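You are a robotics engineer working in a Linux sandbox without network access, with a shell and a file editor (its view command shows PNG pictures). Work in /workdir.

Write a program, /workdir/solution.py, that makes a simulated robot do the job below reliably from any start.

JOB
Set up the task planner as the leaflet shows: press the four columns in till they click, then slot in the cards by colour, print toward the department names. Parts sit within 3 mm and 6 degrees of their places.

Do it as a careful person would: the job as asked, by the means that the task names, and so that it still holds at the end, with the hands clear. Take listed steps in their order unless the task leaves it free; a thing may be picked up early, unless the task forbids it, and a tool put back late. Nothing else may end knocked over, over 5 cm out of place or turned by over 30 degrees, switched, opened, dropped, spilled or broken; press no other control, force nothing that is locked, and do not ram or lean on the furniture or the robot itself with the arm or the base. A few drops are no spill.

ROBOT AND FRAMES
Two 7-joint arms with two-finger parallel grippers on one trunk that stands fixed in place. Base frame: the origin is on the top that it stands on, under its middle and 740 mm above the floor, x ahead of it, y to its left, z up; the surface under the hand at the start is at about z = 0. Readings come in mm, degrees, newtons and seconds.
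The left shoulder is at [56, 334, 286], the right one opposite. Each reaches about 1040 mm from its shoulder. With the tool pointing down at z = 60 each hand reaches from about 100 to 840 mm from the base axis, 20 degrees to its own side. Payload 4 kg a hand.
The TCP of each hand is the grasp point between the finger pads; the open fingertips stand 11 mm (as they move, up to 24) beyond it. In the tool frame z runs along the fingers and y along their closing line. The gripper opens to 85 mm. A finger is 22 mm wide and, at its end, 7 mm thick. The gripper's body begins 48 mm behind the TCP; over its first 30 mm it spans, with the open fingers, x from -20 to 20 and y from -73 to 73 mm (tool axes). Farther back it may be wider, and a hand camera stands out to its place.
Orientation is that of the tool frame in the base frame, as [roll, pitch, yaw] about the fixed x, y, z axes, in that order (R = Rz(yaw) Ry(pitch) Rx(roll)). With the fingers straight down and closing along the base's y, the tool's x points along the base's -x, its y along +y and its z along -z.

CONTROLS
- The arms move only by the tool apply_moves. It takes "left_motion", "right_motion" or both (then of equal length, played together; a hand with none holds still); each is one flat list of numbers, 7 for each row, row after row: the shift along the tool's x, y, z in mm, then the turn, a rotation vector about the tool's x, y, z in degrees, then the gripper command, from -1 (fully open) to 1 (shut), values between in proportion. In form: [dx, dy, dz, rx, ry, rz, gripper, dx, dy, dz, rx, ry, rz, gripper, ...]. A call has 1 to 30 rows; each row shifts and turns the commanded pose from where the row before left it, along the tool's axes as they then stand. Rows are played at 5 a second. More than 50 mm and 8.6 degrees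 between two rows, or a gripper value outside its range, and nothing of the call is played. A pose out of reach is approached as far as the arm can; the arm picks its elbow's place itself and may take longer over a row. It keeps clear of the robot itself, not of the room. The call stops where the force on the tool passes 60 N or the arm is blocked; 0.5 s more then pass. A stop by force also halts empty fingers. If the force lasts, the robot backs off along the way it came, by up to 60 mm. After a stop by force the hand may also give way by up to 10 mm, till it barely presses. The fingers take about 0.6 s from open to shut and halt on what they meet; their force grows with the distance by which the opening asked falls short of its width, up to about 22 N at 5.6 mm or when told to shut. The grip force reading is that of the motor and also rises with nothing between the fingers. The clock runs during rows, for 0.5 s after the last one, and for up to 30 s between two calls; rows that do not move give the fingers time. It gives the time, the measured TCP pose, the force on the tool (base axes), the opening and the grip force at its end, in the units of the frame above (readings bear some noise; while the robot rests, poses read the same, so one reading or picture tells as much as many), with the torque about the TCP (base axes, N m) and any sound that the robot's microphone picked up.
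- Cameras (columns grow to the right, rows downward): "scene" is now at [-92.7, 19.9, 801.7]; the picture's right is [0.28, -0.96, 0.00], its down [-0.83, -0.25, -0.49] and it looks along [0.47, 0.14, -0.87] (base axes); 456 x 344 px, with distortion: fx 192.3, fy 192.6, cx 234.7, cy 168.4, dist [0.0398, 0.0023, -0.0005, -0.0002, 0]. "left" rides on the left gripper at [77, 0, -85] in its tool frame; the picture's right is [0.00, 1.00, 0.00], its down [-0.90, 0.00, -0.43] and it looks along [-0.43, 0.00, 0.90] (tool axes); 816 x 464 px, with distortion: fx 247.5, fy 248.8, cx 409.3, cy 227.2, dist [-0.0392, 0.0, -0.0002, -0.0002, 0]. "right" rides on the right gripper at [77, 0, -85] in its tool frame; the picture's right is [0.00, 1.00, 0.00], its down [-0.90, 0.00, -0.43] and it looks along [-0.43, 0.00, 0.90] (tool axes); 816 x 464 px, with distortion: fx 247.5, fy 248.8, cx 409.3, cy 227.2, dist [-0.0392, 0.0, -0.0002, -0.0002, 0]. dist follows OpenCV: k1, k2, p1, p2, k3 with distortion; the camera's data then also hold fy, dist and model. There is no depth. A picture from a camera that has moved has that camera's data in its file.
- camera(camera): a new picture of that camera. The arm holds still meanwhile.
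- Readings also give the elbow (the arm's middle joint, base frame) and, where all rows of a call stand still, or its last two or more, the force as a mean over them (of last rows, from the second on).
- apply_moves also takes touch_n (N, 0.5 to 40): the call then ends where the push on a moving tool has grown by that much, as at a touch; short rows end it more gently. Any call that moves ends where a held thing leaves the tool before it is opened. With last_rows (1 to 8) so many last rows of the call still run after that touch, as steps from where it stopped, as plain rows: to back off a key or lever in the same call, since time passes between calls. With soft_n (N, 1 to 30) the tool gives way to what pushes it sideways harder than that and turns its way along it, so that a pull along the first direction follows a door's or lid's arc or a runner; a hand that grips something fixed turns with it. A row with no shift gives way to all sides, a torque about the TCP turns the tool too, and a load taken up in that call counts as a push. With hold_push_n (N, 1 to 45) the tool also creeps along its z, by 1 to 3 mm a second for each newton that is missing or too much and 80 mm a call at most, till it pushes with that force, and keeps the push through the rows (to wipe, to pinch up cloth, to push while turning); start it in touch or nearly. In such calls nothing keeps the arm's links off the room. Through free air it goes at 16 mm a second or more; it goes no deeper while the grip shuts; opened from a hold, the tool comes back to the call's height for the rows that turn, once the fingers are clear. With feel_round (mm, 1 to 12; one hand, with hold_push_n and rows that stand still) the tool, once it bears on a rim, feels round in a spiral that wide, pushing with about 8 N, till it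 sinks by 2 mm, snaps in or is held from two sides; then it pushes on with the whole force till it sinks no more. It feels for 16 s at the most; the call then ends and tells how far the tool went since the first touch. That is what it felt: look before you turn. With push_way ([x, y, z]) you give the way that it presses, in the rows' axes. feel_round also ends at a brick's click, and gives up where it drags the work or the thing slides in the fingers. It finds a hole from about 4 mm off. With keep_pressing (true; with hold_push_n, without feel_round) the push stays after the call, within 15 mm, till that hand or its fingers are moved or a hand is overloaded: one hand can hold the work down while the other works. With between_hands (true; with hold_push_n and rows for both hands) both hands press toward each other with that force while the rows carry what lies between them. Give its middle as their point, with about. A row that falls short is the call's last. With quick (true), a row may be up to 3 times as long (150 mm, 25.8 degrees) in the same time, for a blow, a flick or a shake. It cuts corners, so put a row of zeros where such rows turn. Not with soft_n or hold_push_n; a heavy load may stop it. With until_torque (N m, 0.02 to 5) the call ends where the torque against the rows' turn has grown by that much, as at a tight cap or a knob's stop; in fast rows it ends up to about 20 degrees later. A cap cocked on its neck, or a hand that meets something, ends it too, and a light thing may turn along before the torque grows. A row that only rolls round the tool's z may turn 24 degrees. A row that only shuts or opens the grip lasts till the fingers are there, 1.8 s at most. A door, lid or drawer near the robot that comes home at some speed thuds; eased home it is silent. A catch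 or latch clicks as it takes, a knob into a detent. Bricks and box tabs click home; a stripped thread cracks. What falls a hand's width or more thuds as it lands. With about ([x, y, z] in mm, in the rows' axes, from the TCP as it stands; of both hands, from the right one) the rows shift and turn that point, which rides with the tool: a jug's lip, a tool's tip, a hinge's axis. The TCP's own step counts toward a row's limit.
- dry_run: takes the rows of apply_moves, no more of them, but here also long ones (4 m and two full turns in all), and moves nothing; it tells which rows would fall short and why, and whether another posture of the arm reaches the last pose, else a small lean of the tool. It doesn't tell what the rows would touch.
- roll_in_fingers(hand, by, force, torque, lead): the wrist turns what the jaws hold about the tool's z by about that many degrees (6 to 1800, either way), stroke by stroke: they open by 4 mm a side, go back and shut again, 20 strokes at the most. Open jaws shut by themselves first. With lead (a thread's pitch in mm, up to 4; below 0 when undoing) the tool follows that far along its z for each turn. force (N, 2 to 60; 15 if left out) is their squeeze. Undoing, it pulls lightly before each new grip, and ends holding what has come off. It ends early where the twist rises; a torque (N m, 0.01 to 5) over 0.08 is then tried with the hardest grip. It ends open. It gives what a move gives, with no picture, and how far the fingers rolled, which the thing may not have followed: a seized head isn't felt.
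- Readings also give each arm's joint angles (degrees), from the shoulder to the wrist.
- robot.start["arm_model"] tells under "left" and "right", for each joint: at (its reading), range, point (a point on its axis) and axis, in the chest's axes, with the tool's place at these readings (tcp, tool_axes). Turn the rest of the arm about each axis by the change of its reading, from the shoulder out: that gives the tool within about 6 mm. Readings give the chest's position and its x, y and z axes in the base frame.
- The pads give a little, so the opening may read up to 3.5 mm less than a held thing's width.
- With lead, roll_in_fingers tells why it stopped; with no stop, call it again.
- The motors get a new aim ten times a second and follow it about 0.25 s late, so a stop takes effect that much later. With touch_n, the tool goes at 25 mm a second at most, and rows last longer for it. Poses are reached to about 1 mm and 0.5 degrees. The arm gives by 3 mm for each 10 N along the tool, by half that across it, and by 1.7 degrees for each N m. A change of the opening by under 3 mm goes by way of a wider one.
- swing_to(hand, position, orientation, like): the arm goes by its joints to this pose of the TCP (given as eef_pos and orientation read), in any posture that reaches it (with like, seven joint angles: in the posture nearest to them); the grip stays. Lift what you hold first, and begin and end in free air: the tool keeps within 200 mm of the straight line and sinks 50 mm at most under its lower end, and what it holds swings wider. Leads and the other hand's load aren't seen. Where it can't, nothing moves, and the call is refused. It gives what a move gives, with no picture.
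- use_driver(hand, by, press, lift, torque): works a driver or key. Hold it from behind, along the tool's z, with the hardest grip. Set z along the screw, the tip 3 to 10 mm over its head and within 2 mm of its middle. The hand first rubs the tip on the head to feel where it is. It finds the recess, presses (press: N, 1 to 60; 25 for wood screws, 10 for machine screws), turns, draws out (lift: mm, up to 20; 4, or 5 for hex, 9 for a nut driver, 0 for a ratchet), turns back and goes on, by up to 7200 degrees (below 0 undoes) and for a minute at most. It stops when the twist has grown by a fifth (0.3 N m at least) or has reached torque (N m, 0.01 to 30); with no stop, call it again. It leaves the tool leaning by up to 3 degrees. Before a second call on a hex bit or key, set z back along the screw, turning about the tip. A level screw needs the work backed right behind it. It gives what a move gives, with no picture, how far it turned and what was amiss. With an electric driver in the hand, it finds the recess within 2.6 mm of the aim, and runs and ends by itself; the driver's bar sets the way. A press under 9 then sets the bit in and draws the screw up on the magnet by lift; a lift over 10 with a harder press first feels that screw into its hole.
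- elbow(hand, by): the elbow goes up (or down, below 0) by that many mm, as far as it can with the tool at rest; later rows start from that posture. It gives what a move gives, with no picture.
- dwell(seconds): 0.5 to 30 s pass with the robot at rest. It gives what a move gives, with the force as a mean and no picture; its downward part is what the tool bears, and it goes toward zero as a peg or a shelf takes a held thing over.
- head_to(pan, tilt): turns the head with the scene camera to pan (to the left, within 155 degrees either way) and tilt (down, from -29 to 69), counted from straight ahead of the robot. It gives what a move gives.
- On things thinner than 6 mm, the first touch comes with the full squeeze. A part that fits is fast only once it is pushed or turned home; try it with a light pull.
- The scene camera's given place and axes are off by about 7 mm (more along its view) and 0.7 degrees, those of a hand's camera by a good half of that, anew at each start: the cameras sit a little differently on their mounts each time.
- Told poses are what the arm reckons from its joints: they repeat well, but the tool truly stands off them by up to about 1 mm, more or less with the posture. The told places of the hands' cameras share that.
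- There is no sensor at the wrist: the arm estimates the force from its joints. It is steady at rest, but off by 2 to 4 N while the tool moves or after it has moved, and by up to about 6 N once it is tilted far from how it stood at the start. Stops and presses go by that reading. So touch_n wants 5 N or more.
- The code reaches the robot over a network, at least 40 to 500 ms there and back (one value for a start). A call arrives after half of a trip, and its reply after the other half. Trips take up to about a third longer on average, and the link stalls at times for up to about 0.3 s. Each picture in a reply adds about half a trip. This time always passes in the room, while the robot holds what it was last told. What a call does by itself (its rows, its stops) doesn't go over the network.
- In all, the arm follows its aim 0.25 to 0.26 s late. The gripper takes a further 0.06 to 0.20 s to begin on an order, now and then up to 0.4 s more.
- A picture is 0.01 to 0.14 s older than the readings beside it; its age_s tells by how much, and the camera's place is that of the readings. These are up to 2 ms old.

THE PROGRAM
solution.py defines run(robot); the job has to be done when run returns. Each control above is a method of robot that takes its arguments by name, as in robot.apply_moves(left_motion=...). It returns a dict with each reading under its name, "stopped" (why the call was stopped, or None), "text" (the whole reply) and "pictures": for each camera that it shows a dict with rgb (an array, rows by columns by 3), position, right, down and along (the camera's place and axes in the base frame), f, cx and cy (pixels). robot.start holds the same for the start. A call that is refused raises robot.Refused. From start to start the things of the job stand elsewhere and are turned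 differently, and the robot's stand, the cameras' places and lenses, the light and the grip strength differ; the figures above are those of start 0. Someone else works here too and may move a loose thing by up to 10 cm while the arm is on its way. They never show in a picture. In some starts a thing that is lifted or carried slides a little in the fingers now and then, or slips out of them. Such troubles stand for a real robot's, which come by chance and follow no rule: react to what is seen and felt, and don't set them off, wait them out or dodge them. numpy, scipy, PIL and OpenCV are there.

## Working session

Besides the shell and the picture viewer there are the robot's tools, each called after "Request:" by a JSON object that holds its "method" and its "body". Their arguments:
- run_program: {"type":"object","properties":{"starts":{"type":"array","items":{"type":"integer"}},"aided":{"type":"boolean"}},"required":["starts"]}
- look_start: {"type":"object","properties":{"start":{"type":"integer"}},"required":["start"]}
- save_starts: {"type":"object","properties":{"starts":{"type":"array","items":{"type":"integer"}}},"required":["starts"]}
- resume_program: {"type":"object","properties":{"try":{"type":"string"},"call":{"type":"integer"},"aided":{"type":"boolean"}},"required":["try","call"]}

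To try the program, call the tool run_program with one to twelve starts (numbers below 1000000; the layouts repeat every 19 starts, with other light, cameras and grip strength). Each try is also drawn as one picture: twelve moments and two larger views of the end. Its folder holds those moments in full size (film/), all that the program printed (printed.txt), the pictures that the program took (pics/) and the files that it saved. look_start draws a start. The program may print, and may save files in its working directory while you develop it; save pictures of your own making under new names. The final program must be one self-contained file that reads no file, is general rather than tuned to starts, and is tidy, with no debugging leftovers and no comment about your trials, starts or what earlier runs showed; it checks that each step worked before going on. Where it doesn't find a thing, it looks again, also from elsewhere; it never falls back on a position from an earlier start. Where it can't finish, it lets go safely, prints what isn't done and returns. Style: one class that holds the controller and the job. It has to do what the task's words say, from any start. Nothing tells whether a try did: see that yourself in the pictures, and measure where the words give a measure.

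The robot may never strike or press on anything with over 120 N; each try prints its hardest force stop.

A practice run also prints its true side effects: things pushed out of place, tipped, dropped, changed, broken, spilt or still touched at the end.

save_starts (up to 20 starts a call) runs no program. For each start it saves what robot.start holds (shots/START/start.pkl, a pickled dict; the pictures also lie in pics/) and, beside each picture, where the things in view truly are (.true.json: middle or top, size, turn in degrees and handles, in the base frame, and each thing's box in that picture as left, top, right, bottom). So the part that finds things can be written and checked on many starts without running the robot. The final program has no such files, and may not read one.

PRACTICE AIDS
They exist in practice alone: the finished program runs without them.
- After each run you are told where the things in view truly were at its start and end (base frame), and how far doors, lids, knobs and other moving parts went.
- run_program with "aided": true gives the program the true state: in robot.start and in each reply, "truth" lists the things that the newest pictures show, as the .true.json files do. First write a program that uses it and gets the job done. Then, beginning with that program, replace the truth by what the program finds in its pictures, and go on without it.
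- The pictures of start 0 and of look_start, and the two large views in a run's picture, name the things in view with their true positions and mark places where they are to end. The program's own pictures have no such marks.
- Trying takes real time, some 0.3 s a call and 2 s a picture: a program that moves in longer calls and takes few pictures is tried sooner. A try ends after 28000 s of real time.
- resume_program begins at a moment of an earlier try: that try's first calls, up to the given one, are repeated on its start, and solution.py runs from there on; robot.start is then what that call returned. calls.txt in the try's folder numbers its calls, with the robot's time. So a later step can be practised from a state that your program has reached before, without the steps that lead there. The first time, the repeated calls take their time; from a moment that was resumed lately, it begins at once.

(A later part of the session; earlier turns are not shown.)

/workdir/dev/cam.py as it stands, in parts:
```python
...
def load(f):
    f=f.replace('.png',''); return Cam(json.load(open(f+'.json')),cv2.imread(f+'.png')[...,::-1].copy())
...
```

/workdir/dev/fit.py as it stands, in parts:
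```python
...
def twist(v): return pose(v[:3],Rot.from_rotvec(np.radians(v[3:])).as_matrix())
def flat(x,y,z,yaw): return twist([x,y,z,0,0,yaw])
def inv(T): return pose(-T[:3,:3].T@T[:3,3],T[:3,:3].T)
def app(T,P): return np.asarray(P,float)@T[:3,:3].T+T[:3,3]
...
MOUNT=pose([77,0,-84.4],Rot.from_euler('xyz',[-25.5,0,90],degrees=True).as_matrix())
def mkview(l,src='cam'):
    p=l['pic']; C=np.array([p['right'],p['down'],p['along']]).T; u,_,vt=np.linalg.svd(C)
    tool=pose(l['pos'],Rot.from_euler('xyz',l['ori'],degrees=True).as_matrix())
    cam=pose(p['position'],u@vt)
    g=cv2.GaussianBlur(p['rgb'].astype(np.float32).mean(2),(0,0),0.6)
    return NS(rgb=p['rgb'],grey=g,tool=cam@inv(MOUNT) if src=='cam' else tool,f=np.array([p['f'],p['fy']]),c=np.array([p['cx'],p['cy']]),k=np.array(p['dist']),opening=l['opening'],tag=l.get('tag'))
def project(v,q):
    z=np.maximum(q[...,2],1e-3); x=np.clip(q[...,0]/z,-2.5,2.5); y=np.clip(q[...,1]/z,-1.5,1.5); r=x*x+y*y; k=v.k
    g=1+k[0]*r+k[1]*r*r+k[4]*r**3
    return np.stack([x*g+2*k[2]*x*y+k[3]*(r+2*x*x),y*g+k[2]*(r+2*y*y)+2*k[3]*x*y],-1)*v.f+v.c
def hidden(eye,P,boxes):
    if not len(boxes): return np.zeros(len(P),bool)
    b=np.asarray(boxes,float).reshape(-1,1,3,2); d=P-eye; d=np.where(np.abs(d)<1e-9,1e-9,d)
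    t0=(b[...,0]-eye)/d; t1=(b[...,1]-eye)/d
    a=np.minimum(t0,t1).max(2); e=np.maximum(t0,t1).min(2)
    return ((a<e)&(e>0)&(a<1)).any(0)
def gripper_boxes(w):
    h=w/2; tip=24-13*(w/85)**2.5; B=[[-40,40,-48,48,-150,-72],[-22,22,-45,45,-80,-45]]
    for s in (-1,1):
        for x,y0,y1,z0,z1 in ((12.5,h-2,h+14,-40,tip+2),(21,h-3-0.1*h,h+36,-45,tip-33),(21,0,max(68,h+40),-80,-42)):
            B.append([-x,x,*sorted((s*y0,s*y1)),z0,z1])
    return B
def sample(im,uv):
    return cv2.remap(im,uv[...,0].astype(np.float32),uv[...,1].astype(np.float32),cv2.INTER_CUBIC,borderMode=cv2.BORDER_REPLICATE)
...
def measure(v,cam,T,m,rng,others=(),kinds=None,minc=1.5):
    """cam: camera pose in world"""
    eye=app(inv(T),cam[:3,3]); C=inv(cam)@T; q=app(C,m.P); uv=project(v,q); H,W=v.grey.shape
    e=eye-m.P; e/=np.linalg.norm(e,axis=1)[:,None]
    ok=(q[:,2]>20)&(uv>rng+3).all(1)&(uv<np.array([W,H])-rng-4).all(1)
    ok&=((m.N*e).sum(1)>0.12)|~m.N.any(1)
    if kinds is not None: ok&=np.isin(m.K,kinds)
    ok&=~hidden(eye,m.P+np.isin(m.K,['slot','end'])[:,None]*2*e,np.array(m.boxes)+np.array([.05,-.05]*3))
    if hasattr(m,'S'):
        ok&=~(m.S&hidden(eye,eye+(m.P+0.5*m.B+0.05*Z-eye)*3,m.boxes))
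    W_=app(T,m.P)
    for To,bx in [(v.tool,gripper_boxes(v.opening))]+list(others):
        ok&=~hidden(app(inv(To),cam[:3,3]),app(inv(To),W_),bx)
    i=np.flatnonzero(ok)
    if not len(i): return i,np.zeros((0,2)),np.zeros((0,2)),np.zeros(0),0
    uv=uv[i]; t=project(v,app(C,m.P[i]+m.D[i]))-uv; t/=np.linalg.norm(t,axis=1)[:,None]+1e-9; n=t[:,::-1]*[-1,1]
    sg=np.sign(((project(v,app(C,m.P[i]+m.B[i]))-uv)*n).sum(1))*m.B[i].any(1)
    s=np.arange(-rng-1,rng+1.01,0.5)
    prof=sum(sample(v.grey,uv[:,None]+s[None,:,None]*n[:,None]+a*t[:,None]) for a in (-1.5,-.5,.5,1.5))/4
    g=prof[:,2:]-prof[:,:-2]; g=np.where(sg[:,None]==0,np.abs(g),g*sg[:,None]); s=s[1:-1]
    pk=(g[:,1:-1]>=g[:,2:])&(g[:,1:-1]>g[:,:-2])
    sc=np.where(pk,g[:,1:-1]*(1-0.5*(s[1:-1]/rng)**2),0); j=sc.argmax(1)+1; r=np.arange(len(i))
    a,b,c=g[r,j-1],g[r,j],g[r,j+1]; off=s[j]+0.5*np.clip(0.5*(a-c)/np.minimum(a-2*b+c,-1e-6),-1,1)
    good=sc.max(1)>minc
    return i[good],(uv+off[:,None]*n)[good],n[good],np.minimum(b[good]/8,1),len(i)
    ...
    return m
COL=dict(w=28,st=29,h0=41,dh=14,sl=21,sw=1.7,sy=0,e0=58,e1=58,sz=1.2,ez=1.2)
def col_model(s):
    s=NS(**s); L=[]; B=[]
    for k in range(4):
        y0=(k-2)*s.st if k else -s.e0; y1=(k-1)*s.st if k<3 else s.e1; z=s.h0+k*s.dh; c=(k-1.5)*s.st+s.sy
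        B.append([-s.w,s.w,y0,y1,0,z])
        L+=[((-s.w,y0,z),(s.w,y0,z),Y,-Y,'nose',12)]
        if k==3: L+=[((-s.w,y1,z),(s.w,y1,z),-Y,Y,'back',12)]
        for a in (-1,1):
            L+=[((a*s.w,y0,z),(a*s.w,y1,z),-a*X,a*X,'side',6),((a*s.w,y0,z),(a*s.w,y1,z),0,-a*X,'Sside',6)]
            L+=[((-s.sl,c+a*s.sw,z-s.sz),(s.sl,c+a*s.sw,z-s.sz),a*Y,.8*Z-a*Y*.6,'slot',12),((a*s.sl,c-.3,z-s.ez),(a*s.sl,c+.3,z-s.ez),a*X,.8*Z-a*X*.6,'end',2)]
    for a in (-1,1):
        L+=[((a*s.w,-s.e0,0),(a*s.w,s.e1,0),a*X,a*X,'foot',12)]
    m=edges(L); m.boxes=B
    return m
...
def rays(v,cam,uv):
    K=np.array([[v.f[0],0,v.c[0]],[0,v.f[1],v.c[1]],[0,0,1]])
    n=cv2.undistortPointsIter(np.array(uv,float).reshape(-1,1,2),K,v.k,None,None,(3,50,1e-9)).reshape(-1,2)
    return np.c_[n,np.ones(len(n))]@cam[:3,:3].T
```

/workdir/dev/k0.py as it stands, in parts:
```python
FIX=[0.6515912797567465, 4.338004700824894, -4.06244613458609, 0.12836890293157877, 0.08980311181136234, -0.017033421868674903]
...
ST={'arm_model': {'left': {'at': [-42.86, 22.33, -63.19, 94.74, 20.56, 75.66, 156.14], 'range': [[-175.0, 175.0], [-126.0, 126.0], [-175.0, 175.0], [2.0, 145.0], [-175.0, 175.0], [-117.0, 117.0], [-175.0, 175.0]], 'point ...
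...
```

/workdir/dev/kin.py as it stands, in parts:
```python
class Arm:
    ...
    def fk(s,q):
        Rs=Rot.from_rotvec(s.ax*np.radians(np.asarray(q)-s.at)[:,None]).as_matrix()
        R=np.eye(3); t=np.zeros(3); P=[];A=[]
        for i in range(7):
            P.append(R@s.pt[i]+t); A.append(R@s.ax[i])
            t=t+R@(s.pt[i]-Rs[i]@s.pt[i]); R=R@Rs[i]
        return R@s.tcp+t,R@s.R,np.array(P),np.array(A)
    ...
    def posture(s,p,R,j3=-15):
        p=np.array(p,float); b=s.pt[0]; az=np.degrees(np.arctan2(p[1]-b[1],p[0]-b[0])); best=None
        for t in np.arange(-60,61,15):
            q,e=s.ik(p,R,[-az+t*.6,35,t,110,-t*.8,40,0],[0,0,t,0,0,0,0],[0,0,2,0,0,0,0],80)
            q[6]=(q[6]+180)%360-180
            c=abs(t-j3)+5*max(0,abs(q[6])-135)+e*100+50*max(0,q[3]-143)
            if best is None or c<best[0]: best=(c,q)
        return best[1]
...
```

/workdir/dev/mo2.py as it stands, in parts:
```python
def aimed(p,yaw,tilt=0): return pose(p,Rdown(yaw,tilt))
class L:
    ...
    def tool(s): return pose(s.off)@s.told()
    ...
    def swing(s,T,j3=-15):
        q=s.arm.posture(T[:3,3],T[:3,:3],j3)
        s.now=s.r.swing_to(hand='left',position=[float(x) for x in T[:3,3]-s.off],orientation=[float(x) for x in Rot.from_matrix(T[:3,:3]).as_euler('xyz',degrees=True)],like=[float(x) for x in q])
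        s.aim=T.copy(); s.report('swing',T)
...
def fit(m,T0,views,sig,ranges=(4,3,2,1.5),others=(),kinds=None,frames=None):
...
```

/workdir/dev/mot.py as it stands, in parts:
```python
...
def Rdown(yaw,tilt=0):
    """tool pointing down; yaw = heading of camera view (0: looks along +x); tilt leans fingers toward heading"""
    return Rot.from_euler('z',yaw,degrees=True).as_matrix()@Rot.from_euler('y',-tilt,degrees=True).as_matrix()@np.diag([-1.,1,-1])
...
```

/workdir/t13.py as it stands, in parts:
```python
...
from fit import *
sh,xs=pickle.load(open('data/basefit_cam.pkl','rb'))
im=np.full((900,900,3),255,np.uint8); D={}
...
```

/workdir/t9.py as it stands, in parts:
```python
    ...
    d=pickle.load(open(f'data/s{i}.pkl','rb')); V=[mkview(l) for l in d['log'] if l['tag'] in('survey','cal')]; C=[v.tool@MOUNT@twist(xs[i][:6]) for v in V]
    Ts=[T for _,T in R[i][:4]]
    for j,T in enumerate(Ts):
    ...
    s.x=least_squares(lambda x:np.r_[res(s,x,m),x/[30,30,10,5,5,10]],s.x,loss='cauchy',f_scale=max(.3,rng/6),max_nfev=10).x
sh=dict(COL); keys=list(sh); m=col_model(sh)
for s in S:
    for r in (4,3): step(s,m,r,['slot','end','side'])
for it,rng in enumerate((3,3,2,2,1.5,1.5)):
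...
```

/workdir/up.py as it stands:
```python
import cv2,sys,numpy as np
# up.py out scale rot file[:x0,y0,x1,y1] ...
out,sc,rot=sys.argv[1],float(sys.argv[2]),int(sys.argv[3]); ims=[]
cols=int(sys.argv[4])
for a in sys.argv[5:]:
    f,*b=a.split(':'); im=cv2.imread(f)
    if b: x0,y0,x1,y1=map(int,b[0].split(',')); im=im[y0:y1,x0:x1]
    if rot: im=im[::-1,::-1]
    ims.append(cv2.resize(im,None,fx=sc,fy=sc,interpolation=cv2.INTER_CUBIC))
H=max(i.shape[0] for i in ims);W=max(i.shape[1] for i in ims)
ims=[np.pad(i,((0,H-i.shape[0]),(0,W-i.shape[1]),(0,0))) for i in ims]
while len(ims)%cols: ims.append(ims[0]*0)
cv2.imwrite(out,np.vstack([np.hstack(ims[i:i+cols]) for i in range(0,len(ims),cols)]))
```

View /workdir/v/a.png

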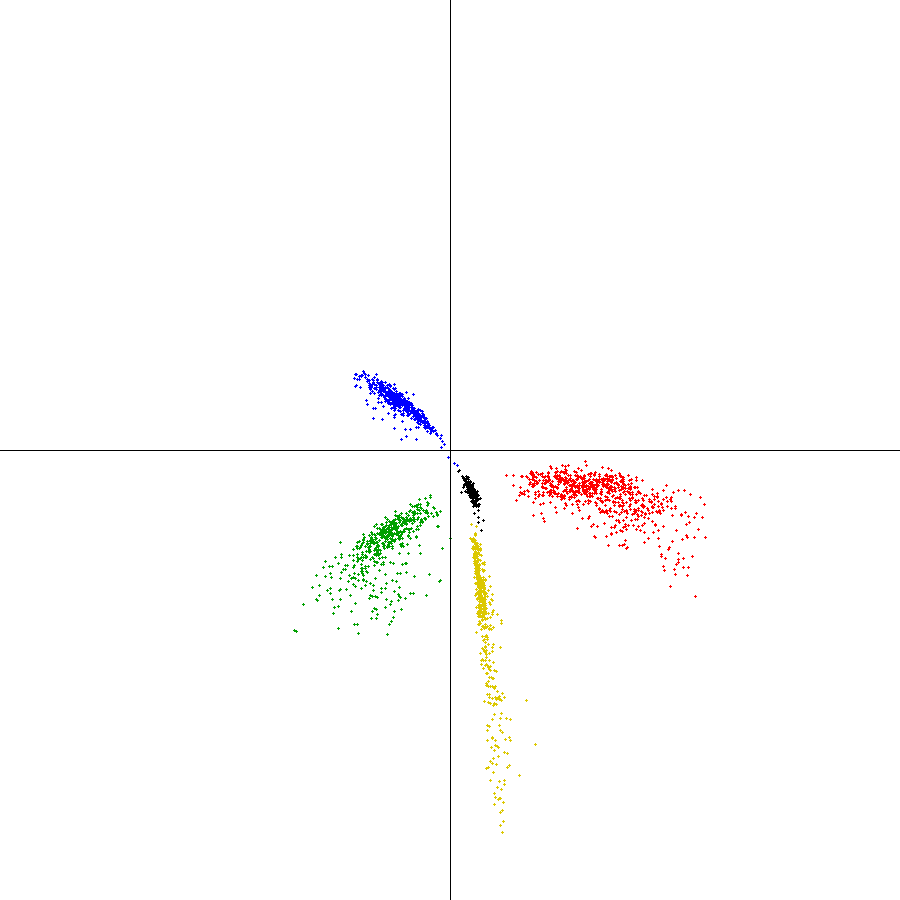

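```bash
cd /workdir; python - <<'E'
s=open('dev/fit.py').read()
s=s.replace("sl=21,sw=1.7,sy=0,e0=58,e1=58,sz=1.2,ez=1.2)","sl=20.8,sw=1.6,sy=0,e0=58,e1=58,sz=2.5,tw=2.6,tl=22)")
a=s.index("            L+=[((-s.sl,c+a*s.sw,z-s.sz)"); b=s.index("\n",a)
s=s[:a]+"""            n=100*(.38*Z-.92*a*Y); L+=[((-s.sl,c+a*s.sw,z-s.sz),(s.sl,c+a*s.sw,z-s.sz),a*Y,n,'slot',12),((-s.sl,c+a*s.tw,z),(s.sl,c+a*s.tw,z),a*Y,-n,'lip',12)]
            n=100*(.38*Z-.92*a*X); L+=[((a*s.sl,c-.3,z-s.sz),(a*s.sl,c+.3,z-s.sz),a*X,n,'end',2),((a*s.tl,c-.3,z),(a*s.tl,c+.3,z),a*X,-n,'elip',2)]"""+s[b:]
s=s.replace("[:,None]*2*e,","[:,None]*6*e,")
open('dev/fit.py','w').write(s)
E
python t14.py; sed -i "s/Ts=\[T for _,T in R\[i\]\[:4\]\]/Ts=[pose([0,0,3])@T for _,T in R[i][:4]]/; s/\['slot','end','side'\]/['slot','end','side','lip','elip']/; s/sh=dict(COL);/sh=dict(COL,h0=42);/" t9.py; python t9.py
python - <<'E'
import cv2,numpy as np
im=cv2.imread('/workdir/runs/009_start0/pics/146_left.png')[...,::-1]
print(im[180:186,440:446].mean((0,1)),im[100:106,370:376].mean((0,1)),im[100:106,650:656].mean((0,1)))
E
```

```text
8 0.173 {'w': 27.74, 'st': 28.8, 'h0': 43.51, 'dh': 13.67, 'sl': 20.56, 'sw': 1.87, 'sy': -0.18, 'e0': 58.06, 'e1': 58.02, 'sz': 1.06, 'tw': 2.32, 'tl': 22.0}
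[-0.2   0.82  0.   -0.    0.   -0.06]
[-0.35  0.34  0.15  0.64  0.24  0.2 ]
[-0.11  0.5   0.27  0.85  0.02  0.03]
[-0.12  0.14 -0.14  0.34  0.08  0.16]
[-0.48  0.15 -0.13  0.34  0.5   0.28]
[ 0.77  0.5   0.13  0.88 -0.17  0.14]
[ 0.48  1.3   1.63 -0.07 -0.63 -0.46]
{'side': (69, 0.2), 'foot': (36, 0.17), 'Sside': (228, 0.12), 'end': (130, 0.21), 'slot': (600, 0.21), 'lip': (192, 0.21), 'nose': (139, 0.26)}
5 0.172 {'w': 28.03, 'st': 28.97, 'h0': 40.58, 'dh': 14.06, 'sl': 20.82, 'sw': 1.8, 'sy': -0.03, 'e0': 57.95, 'e1': 57.84, 'sz': 0.62, 'tw': 2.12, 'tl': 21.24}
0 205 388 z8.7 tilt -0.2 0.1 | 228 512 z7.5 tilt -0.2 0.8 | 377 353 z8.2 tilt -0.4 0.2 | 451 446 z6.9 tilt -0.3 -0.3
1 286 392 z8.8 tilt -0.3 -0.1 | 468 480 z7.1 tilt -0.4 -0.0 | 212 541 z4.4 tilt -0.1 8.0 | 419 355 z8.2 tilt -0.2 -0.0
2 204 342 z6.9 tilt -0.2 -0.0 | 156 440 z5.2 tilt 3.5 0.2 | 403 382 z6.9 tilt 0.1 0.2 | 395 520 z7.0 tilt 0.1 -0.5
3 360 568 z4.7 tilt -2.2 4.8 | 373 407 z7.3 tilt -0.0 0.3 | 214 567 z5.4 tilt 2.5 3.6 | 227 371 z7.2 tilt -0.1 -0.1
4 275 758 z7.8 tilt -0.1 0.4 | 420 759 z7.2 tilt 0.2 0.8 | 255 872 z7.7 tilt 0.6 -0.2 | 294 141 z-1.7 tilt -11.4 -2.4
5 371 409 z7.9 tilt -0.1 0.3 | 370 503 z8.2 tilt -0.1 0.2 | 165 487 z7.4 tilt -4.8 4.2 | 176 323 z5.0 tilt -3.7 0.5
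6 257 515 z4.2 tilt 1.3 5.7 | 266 361 z7.3 tilt 0.1 -0.4 | 392 382 z7.3 tilt -0.3 0.4 | 420 561 z4.4 tilt 1.8 2.6
7 279 391 z8.3 tilt 0.2 0.3 | 423 387 z7.6 tilt -0.1 0.2 | 332 397 z11.5 tilt -5.0 0.0 | 322 514 z7.4 tilt -0.1 -0.1
8 409 406 z7.4 tilt -0.4 0.3 | 211 379 z8.1 tilt -0.1 -0.1 | 234 501 z7.8 tilt 0.2 0.1 | 392 545 z5.3 tilt 3.6 -1.0
9 208 365 z7.6 tilt -0.6 0.2 | 292 501 z7.4 tilt -2.7 7.0 | 423 366 z6.6 tilt -0.5 -0.0 | 435 496 z6.3 tilt -0.4 -0.1
10 345 498 z8.0 tilt 0.3 -0.1 | 178 454 z8.3 tilt -0.1 -0.1 | 229 681 z1.2 tilt -0.2 -0.0 | 287 -12 z5.1 tilt -4.1 0.5
11 218 475 z8.7 tilt -6.0 -1.5 | 210 327 z7.5 tilt -0.0 -0.6 | 441 488 z6.9 tilt 0.5 0.3 | 435 369 z7.8 tilt 0.1 0.0
12 246 449 z7.2 tilt -0.1 0.0 | 423 345 z7.5 tilt -0.1 1.6 | 415 504 z5.8 tilt -3.6 1.7 | 220 311 z7.6 tilt 0.1 -0.0
13 330 470 z7.7 tilt 0.1 0.8 | 334 563 z6.9 tilt -0.6 -0.2 | 156 634 z6.6 tilt -3.3 2.1 | 88 455 z6.3 tilt -3.1 1.9
14 410 411 z7.2 tilt -0.1 0.1 | 227 469 z9.4 tilt 0.5 0.4 | 239 329 z6.6 tilt -0.8 -0.4 | 308 -259 z3.9 tilt -6.7 1.0
15 332 411 z6.9 tilt -0.2 0.3 | 352 545 z6.7 tilt -0.2 0.1 | 175 572 z7.1 tilt -0.4 0.1
16 266 374 z8.4 tilt -0.1 0.3 | 409 363 z8.0 tilt -0.2 0.1 | 247 478 z7.6 tilt 0.1 -0.3 | 447 530 z5.1 tilt -0.1 -7.4
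17 221 480 z7.3 tilt -1.0 -0.2 | 414 434 z7.2 tilt -0.2 -0.0 | 373 323 z7.0 tilt -0.4 0.1 | 231 344 z7.3 tilt -0.2 0.2
18 218 355 z10.1 tilt -6.6 1.1 | 243 533 z5.0 tilt 1.9 -3.7 | 427 533 z8.7 tilt 4.1 -1.4 | 420 357 z8.5 tilt -0.2 0.3
{'nose': (3728, 0.15), 'lip': (2905, 0.16), 'Sside': (3573, 0.18), 'side': (3738, 0.13), 'foot': (1286, 0.22), 'end': (2174, 0.21), 'elip': (701, 0.18), 'back': (344, 0.1), 'slot': (14650, 0.19)}
[120.47222222 109.58333333  85.47222222] [80.63888889 70.86111111 57.5       ] [151.80555556 157.44444444 160.        ]
```

```bash
cd /workdir; python - <<'E'
import sys; sys.path.insert(0,'dev')
from fit import *
ims=[]
for i in (0,4,6,11):
    d=pickle.load(open(f'data/s{i}.pkl','rb')); l=d['log'][-1]; im=l['pic']['rgb'][::-1,::-1,::-1]
    ims.append(cv2.resize(im[40:360,200:660],None,fx=2.2,fy=2.2,interpolation=cv2.INTER_CUBIC))
cv2.imwrite('v/a.png',np.vstack([np.hstack(ims[:2]),np.hstack(ims[2:])]))
E
```

```text
(no output)
```

View /workdir/v/a.png

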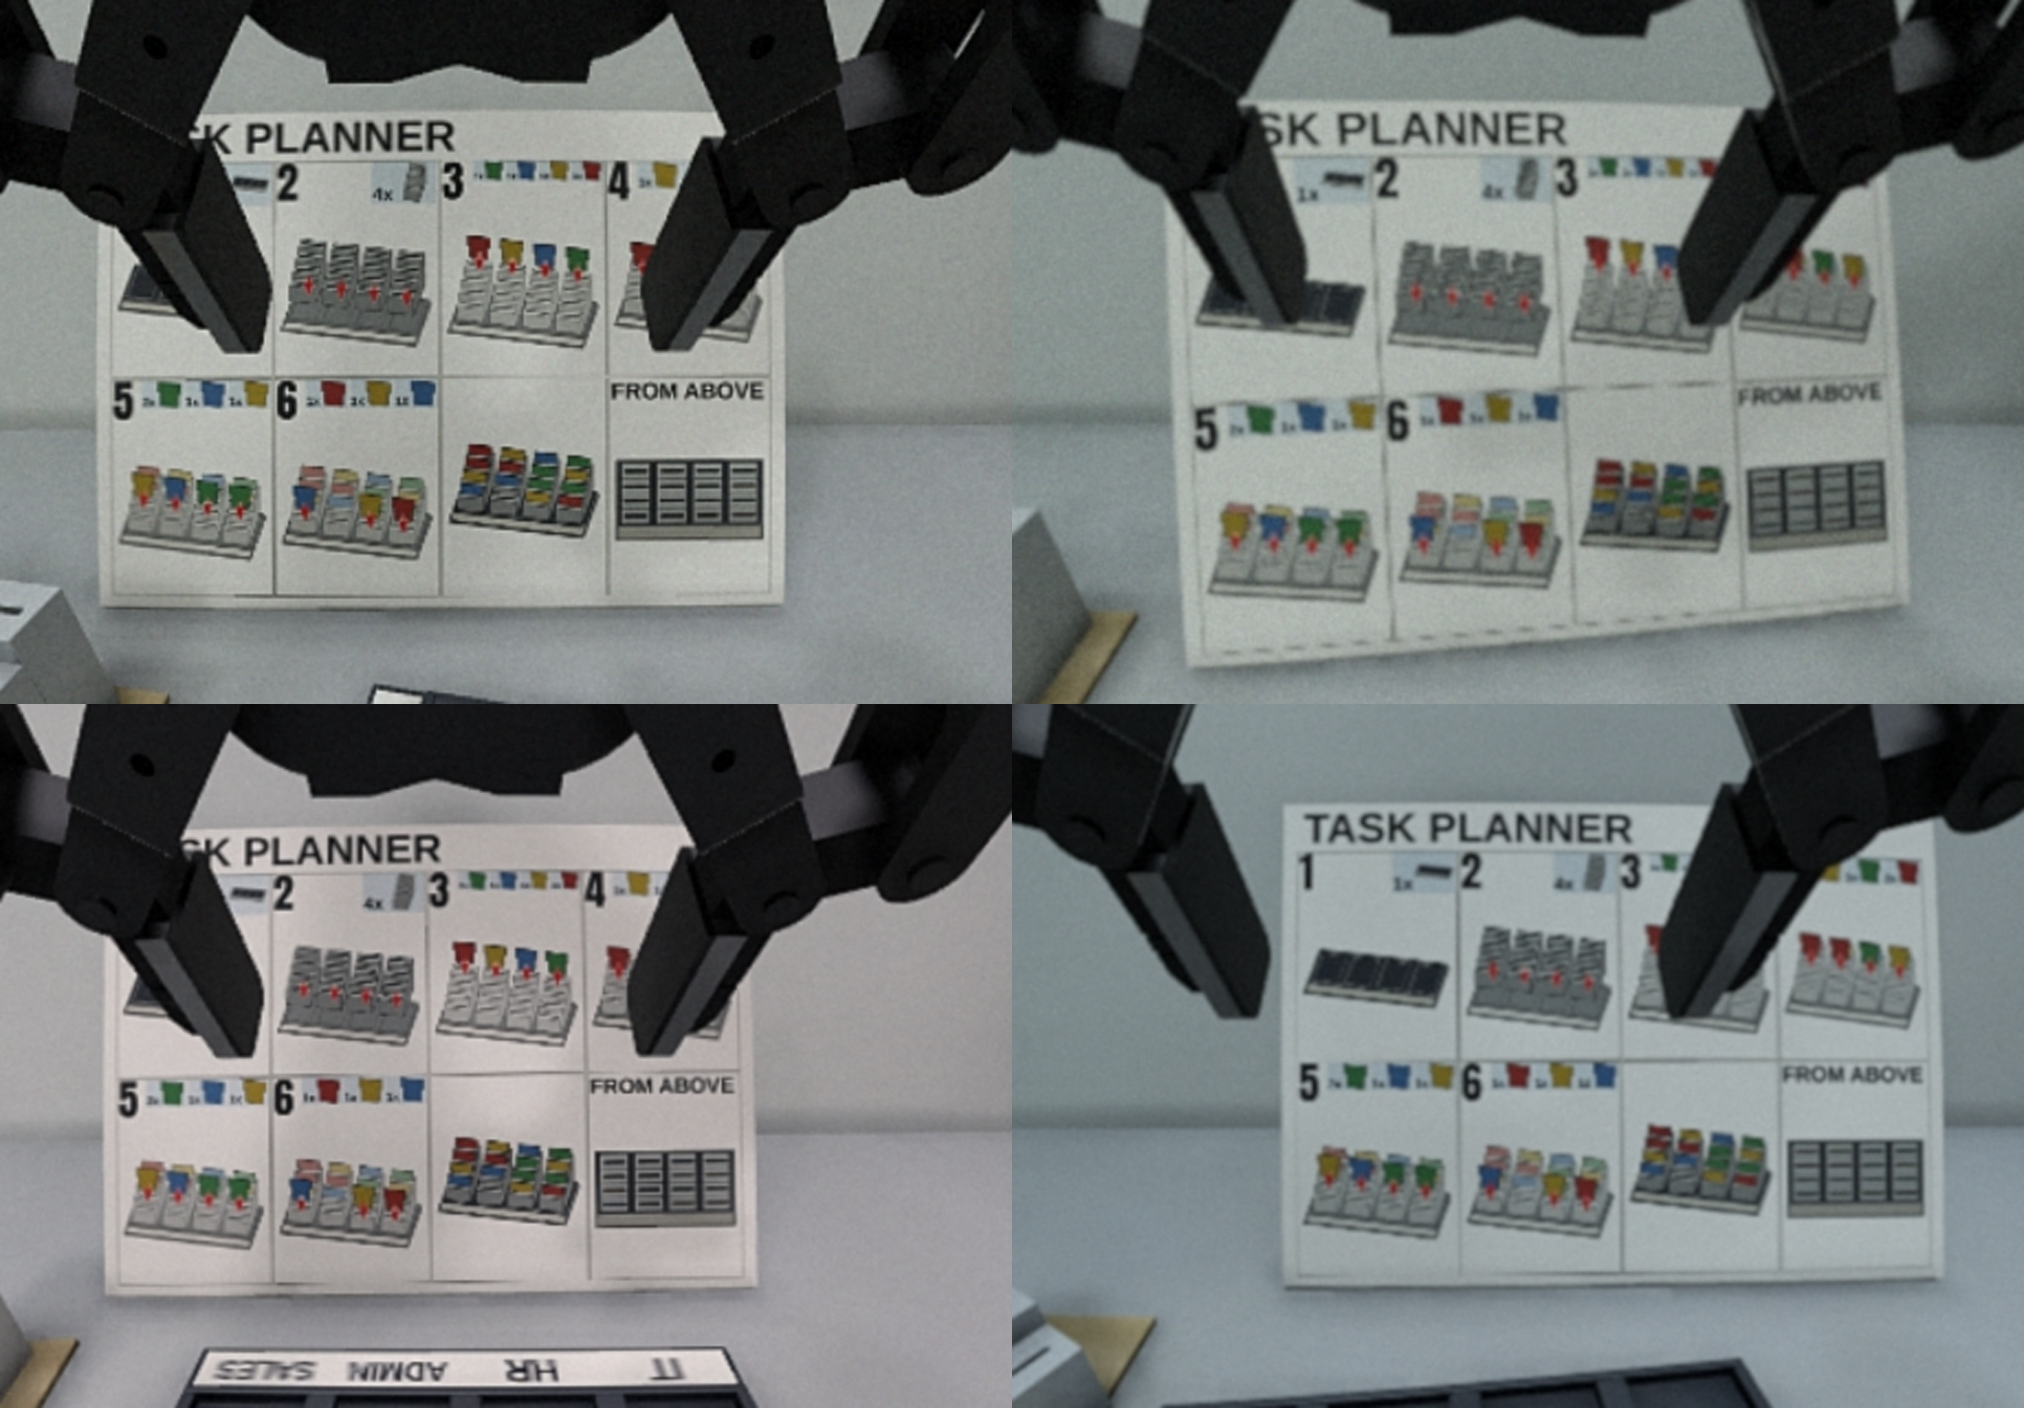

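```bash
cd /workdir; cat > t15.py <<'E'
import sys; sys.path.insert(0,'dev')
from fit import *
from scipy.optimize import minimize
sh,xs=pickle.load(open('data/basefit_cam.pkl','rb'))
def px(u,v,ox=0,oy=0): return [815-(200+(u-ox+.5)/2.2-.5),463-(40+(v-oy+.5)/2.2-.5)]
def sheet(p): return flat(p[0],p[1],p[4],p[2]-90)@twist([0,0,0,90-p[3],0,0])
for i,c in ((11,[px(1284,1286,1012,704),px(1946,1276,1012,704)]),(0,[px(101,606),px(784,603)])):
    d=pickle.load(open(f'data/s{i}.pkl','rb')); V=[mkview(l) for l in d['log']]; C=[v.tool@MOUNT@twist(xs[i][:6]) for v in V]
    r=rays(V[-1],C[-1],c); P=C[-1][:3,3]+r*(0-C[-1][2,3])/r[:,2:]; print(P,np.linalg.norm(P[1]-P[0]))
    p=np.r_[P.mean(0)[:2],np.degrees(np.arctan2(*(P[1]-P[0])[1::-1]))+90,27,0]
    def rect(p,v,cam,s,g):
        U,W=np.meshgrid(np.arange(-225,225,s),np.arange(315,-10,-s)); Q=app(sheet(p),np.stack([U,W,0*U],-1)); q=app(inv(cam),Q); uv=project(v,q)
        ok=(uv>2).all(-1)&(uv<[812,460]).all(-1)&(q[...,2]>20)&~hidden(app(inv(v.tool),cam[:3,3]),app(inv(v.tool),Q.reshape(-1,3)),gripper_boxes(85)).reshape(U.shape)
        return sample(g,uv),ok
    for bl in (4,2,1):
        G=[cv2.GaussianBlur(np.log(v.grey+5),(0,0),bl)-cv2.GaussianBlur(np.log(v.grey+5),(0,0),bl*3) for v in V]
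        def cost(z):
            q=p.copy(); q[[0,2,3]]=z; a,oa=rect(q,V[-1],C[-1],3,G[-1]); t=0
            for n in (1,2,3):
                b,ob=rect(q,V[n],C[n],3,G[n]); o=oa&ob
                if o.sum()>500: t-=np.corrcoef(a[o],b[o])[0,1]
            return t
        z=p[[0,2,3]]; r=minimize(cost,z,method='Nelder-Mead',options=dict(initial_simplex=np.vstack([z,z+np.diag([5,2,2])]),xatol=.05,fatol=1e-4)); p[[0,2,3]]=r.x; print(i,p,r.fun)
    a,o=rect(p,V[-1],C[-1],.4,V[-1].rgb); im=a[...,::-1].copy()
    for x in range(-220,221,20): cv2.putText(im,str(x),(int((x+225)/.4)-12,12),0,.4,(0,0,255)); cv2.line(im,(int((x+225)/.4),14),(int((x+225)/.4),22),(0,0,255))
    for y in range(0,311,20): cv2.putText(im,'-%d'%y,(0,int((315-y)/.4)+4),0,.4,(0,0,255))
    cv2.imwrite(f'v/l{i}.png',im)
E
python t15.py; python up.py v/a.png 1 0 1 v/l0.png v/l11.png
```

```text
[[ 519.85  244.78    0.  ]
 [ 526.02 -188.81    0.  ]] 433.63424880953426
11 [512.11  27.98   0.5   29.69   0.  ] -2.4726031544715874
11 [510.86  27.98   0.23  30.19   0.  ] -2.468124619781344
11 [511.94  27.98   0.14  29.75   0.  ] -2.3485542512814135
[[502.69 371.26   0.  ]
 [504.8  -58.55   0.  ]] 429.82104790843243
0 [493.99 156.36  -0.51  29.77   0.  ] -2.5964434970619648
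0 [494.19 156.36  -0.19  29.85   0.  ] -2.6356080148532324
0 [493.72 156.36  -0.3   30.     0.  ] -2.4831396381009094
```

View /workdir/v/a.png

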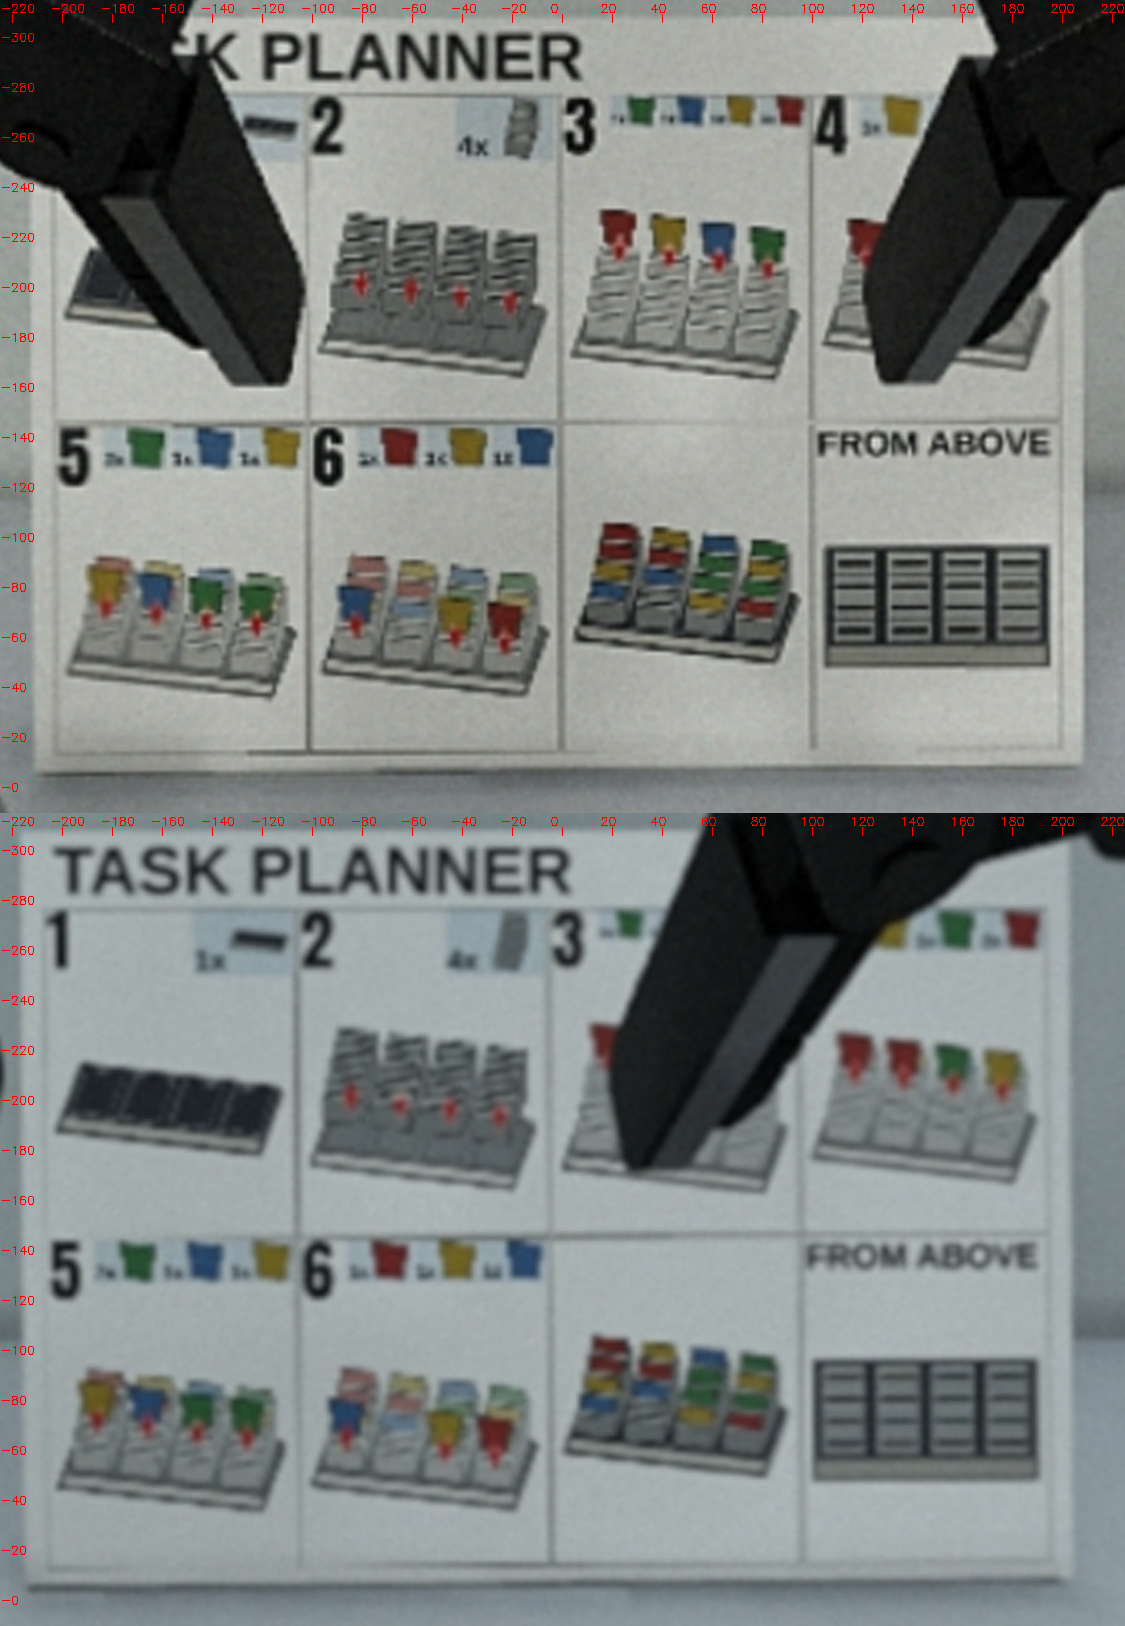

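```bash
cd /workdir; cat > t16.py <<'E'
import sys; sys.path.insert(0,'dev')
from fit import *
exec(open('dev/mot.py').read()); exec(open('dev/kin.py').read()); exec(open('dev/k0.py').read())
A=Arm(ST,'left'); a=A.posture([303,-82,201],Rdown(84)); b=A.posture([399,145,181.7],Rdown(-10)); print(a,b)
for t in np.linspace(0,1,11): print(A.fk(a+t*(b-a))[0])
import glob
for i in range(19):
    s=pickle.load(open(f'shots/{i}/start.pkl','rb')); print(i,s['left_eef_pos'],s['right_eef_pos'],s['right_orientation'],s['chest position'],s['arm_model']['left']['point'][0],s['right_joint angles'][6])
E
python t16.py
cat > dev/e6.py <<'E'
def run(robot):
    a=L(robot,FIX)
    def strip(r): return {k:v for k,v in r.items() if not k.startswith(('left_','right_','chest','head','pictures'))}
    print(strip(robot.dry_run(left_motion=[0,0,100,0,0,0,-1])))
    print(strip(robot.dry_run(left_motion=[0,0,100,0,0,0,-1, 300,0,100,0,0,0,-1])))
    print(strip(robot.dry_run(left_motion=[0,0,0,0,0,170,-1, 0,0,0,0,0,170,-1])))
    for r,tilt in ((200,0),(170,-20),(140,-20),(120,-25),(120,-35),(110,-45),(120,25)):
      for z in (190,):
        yaw=0 if tilt<=0 else 180
        try:
            a.swing(aimed([60+260,330,z],yaw+20,tilt)); T=aimed([60+r,330,z],yaw+20,tilt); d=a.aim[:3,:3].T@(T[:3,3]-a.aim[:3,3]); e=a.aim[:3,:3].T@[0,0,-120]
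            print(r,tilt,a.now['left_joint angles'],robot.dry_run(left_motion=[*map(float,d),0,0,0,-1,*map(float,e),0,0,0,-1])['text'])
        except robot.Refused as e: print('refused',e)
E
cat dev/fit.py dev/mot.py dev/kin.py dev/k0.py dev/mo2.py dev/e6.py > solution.py
```

```text
[ 49.53  29.41 -15.    88.83   8.15  62.82  29.61] [-12.58  31.8  -60.01 107.19  31.88  59.88 129.43]
[303. -82. 201.]
[318.74 -58.05 194.4 ]
[332.7  -34.18 189.01]
[345.07 -10.5  184.76]
[355.99  12.88 181.58]
[365.62  35.9  179.41]
[374.11  58.52 178.18]
[381.59  80.73 177.85]
[388.17 102.53 178.35]
[393.95 123.95 179.65]
[399.  145.  181.7]
0 [444.3, 313.3, 292.2] [452.5, -80.7, 287.6] [-180.0, 0.0, -180.0] [-0.0, -0.0, 285.8] [60.0, 330.0, -128.3] 137.9
1 [491.9, 229.8, 293.1] [441.2, -129.1, 324.2] [-180.0, 0.0, 180.0] [0.0, 0.1, 285.7] [60.0, 330.0, -128.3] 141.3
2 [405.0, 218.8, 328.6] [426.3, -172.5, 268.8] [-179.9, 0.0, -180.0] [0.0, -0.1, 285.7] [60.0, 330.0, -128.3] 143.0
3 [453.8, 298.9, 332.6] [374.0, -45.1, 285.9] [180.0, 0.2, 179.8] [-0.1, 0.3, 285.8] [60.0, 330.0, -128.3] 135.0
4 [456.0, 488.1, 248.2] [375.0, 30.3, 252.2] [-180.0, 0.0, 180.0] [0.0, -0.1, 285.7] [60.0, 330.0, -128.3] 130.8
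5 [543.5, 424.6, 247.7] [447.5, -105.7, 256.4] [-180.0, 0.0, 180.0] [0.0, 0.1, 285.7] [60.0, 330.0, -128.3] 138.1
6 [473.1, 266.4, 246.6] [438.8, -137.3, 258.3] [-180.0, 0.0, 180.0] [-0.0, 0.1, 285.8] [60.0, 330.0, -128.3] 139.2
7 [477.3, 259.7, 277.0] [429.2, -164.5, 314.5] [-180.0, 0.0, -179.9] [-0.1, -0.0, 285.9] [60.0, 330.0, -128.3] 142.0
8 [405.0, 217.8, 296.7] [445.6, -114.2, 248.9] [-180.0, 0.0, -180.0] [-0.1, 0.0, 285.7] [60.0, 330.0, -128.3] 138.3
9 [421.1, 184.3, 292.6] [426.5, -171.6, 276.3] [180.0, 0.0, -180.0] [0.0, 0.1, 285.8] [60.0, 330.0, -128.3] 143.6
10 [425.1, 529.1, 311.9] [375.4, 0.9, 312.7] [-180.0, -0.1, -180.0] [-0.0, 0.1, 285.8] [60.0, 330.0, -128.3] 133.6
11 [406.4, 215.7, 344.0] [434.3, -150.3, 320.2] [180.0, 0.1, -179.9] [-0.0, -0.2, 285.7] [60.0, 330.0, -128.3] 143.3
12 [429.7, 163.6, 243.7] [420.7, -185.6, 318.8] [-180.0, 0.0, 180.0] [0.1, 0.2, 285.9] [60.0, 330.0, -128.3] 143.9
13 [429.4, 533.9, 274.7] [375.6, 16.3, 296.2] [179.9, 0.1, -180.0] [0.1, -0.2, 285.8] [60.0, 330.0, -128.3] 133.0
14 [466.1, 280.0, 254.8] [433.4, -155.0, 283.6] [180.0, 0.1, 180.0] [-0.1, 0.0, 285.8] [60.0, 330.0, -128.3] 141.9
15 [514.7, 408.7, 265.1] [375.2, -25.9, 296.2] [180.0, 0.0, -180.0] [-0.0, -0.1, 285.7] [60.0, 330.0, -128.3] 135.0
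16 [428.4, 167.6, 323.7] [429.5, -164.4, 300.7] [180.0, 0.0, -180.0] [-0.0, 0.1, 285.8] [60.0, 330.0, -128.3] 144.1
17 [480.5, 253.6, 288.2] [444.6, -119.9, 247.6] [-180.0, 0.0, -180.0] [-0.1, -0.1, 285.8] [60.0, 330.0, -128.3] 137.4
18 [410.1, 206.9, 342.9] [438.3, -138.7, 294.3] [-180.0, 0.0, 180.0] [0.2, -0.1, 285.7] [60.0, 330.0, -128.3] 139.3
```

Request:
{"method": "run_program", "body": {"starts": [0], "aided": true}}

```text
start 0: the program ran to its end; ended at 22 s after 17 calls; force stops 0; side effects: none; picture: runs/010_start0/film.png
truly, at the start (base frame, mm): planner base middle [286.0, 140.0, 8.0], turned 170.0 degrees; red planner card middle [296.0, -151.0, 36.0], turned -96.0 degrees; yellow planner card middle [224.0, -215.0, 36.0], turned -96.0 degrees; blue planner card middle [369.0, -88.0, 36.0], turned -96.0 degrees; green planner card middle [257.0, -218.0, 36.0], turned -96.0 degrees; red planner card middle [238.0, -75.0, 36.0], turned -96.0 degrees; red planner card middle [329.0, -155.0, 36.0], turned -96.0 degrees; green planner card middle [355.0, -228.0, 36.0], turned -96.0 degrees; yellow planner card middle [270.0, -79.0, 36.0], turned -96.0 degrees; yellow planner card middle [289.0, -221.0, 36.0], turned -96.0 degrees; blue planner card middle [231.0, -145.0, 36.0], turned -96.0 degrees; green planner card middle [362.0, -158.0, 36.0], turned -96.0 degrees; green planner card middle [303.0, -82.0, 36.0], turned -96.0 degrees; blue planner card middle [322.0, -224.0, 36.0], turned -96.0 degrees; yellow planner card middle [264.0, -148.0, 36.0], turned -96.0 degrees; red planner card middle [336.0, -85.0, 36.0], turned -96.0 degrees
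truly, at the end (base frame, mm): planner base middle [286.0, 140.0, 8.0], turned 170.0 degrees; red planner card middle [296.0, -151.0, 36.0], turned -96.0 degrees; yellow planner card middle [224.0, -215.0, 36.0], turned -96.0 degrees; blue planner card middle [369.0, -88.0, 36.0], turned -96.0 degrees; green planner card middle [257.0, -218.0, 36.0], turned -96.0 degrees; red planner card middle [238.0, -75.0, 36.0], turned -96.0 degrees; red planner card middle [329.0, -155.0, 36.0], turned -96.0 degrees; green planner card middle [355.0, -228.0, 36.0], turned -96.0 degrees; yellow planner card middle [270.0, -79.0, 36.0], turned -96.0 degrees; yellow planner card middle [289.0, -221.0, 36.0], turned -96.0 degrees; blue planner card middle [231.0, -145.0, 36.0], turned -96.0 degrees; green planner card middle [362.0, -158.0, 36.0], turned -96.0 degrees; green planner card middle [303.0, -82.0, 36.0], turned -96.0 degrees; blue planner card middle [322.0, -224.0, 36.0], turned -96.0 degrees; yellow planner card middle [264.0, -148.0, 36.0], turned -96.0 degrees; red planner card middle [336.0, -85.0, 36.0], turned -96.0 degrees
d', 'centre': [231.0, -145.0, 36.0], 'size': [50.0, 2.0, 58.0], 'yaw': -96.0, 'tilt': 0, 'foot_top_z': [7.0, 65.0]}, {'name': 'green planner card', 'centre': [362.0, -158.0, 36.0], 'size': [50.0, 2.0, 58.0], 'yaw': -96.0, 'tilt': 0, 'foot_top_z': [7.0, 65.0]}, {'name': 'green planner card', 'centre': [303.0, -82.0, 36.0], 'size': [50.0, 2.0, 58.0], 'yaw': -96.0, 'tilt': 0, 'foot_top_z': [7.0, 65.0]}, {'name': 'blue planner card', 'centre': [322.0, -224.0, 36.0], 'size': [50.0, 2.0, 58.0], 'yaw': -96.0, 'tilt': 0, 'foot_top_z': [7.0, 65.0]}, {'name': 'yellow planner card', 'centre': [264.0, -148.0, 36.0], 'size': [50.0, 2.0, 58.0], 'yaw': -96.0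, 'tilt': 0, 'foot_top_z': [7.0, 65.0]}, {'name': 'red planner card', 'centre': [336.0, -85.0, 36.0], 'size': [50.0, 2.0, 58.0], 'yaw': -96.0, 'tilt': 0, 'foot_top_z': [7.0, 65.0]}]}
swing t 3.4 at [320.  329.7 190.1] err [ 0.  -0.3  0.1] [ 0.26 -0.12  0.2 ] F [ 0.5 -2.6 -0.1] Tq [0.17, 0.06, 0.1] o 85.3 0.0 {}
200 0 [-55.0, 8.4, -60.0, 126.6, 9.9, 49.5, 148.7] left hand would fall short: row 2 (row 2: joint 4 at its end (1 is at the shoulder); short by 29.0 mm and 0.0 degrees; no clear posture reaches the last pose from here; it does with the tool turned by [-14.0, 6.0, 0.0] degrees about the base axes)
swing t 5.9 at [320.2 329.8 190.4] err [ 0.2 -0.2  0.4] [-0.09 -0.03 -0.07] F [ 0.3 -0.3  1.9] Tq [-0.14, -0.03, 0.12] o 85.3 0.0 {}
170 -20 [-48.9, 29.6, -60.2, 112.5, 15.8, 70.6, 140.6] every row is in reach
swing t 7.3 at [320.  330.  190.2] err [0.  0.  0.2] [-0.09 -0.03 -0.07] F [0.3 0.1 1.5] Tq [-0.18, 0.04, 0.07] o 85.3 0.0 {}
140 -20 [-48.9, 29.6, -60.2, 112.6, 15.9, 70.6, 140.6] every row is in reach
swing t 9.0 at [320.1 329.9 190.3] err [ 0.1 -0.1  0.3] [0.14 0.16 0.02] F [ 1.  -0.8  2.2] Tq [-0.04, 0.09, 0.07] o 85.3 0.0 {}
120 -25 [-47.3, 34.3, -59.9, 109.1, 16.3, 75.6, 139.2] every row is in reach
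swing t 10.9 at [320.5 329.8 189.6] err [ 0.5 -0.2 -0.4] [ 0.07 -0.19  0.1 ] F [1.8 1.1 2.2] Tq [-0.3, 0.17, 0.14] o 85.3 0.1 {}
120 -35 [-45.2, 43.2, -60.1, 103.0, 16.5, 84.3, 137.0] every row is in reach
swing t 12.8 at [320.3 330.1 189.7] err [ 0.3  0.1 -0.3] [-0.1   0.07 -0.03] F [0.7 1.  2.8] Tq [-0.2, -0.11, 0.18] o 85.3 0.1 {}
110 -45 [-43.4, 51.9, -60.0, 96.9, 15.9, 92.9, 135.1] every row is in reach
swing t 21.8 at [320.3 329.9 190.3] err [ 0.3 -0.1  0.3] [ 0.09  0.03 -0.04] F [0.4 0.  2.7] Tq [-0.15, -0.1, 0.13] o 85.3 0.1 {}
120 25 [-17.4, 21.8, -14.0, 110.1, -1.8, 72.7, -15.8] every row is in reach
```

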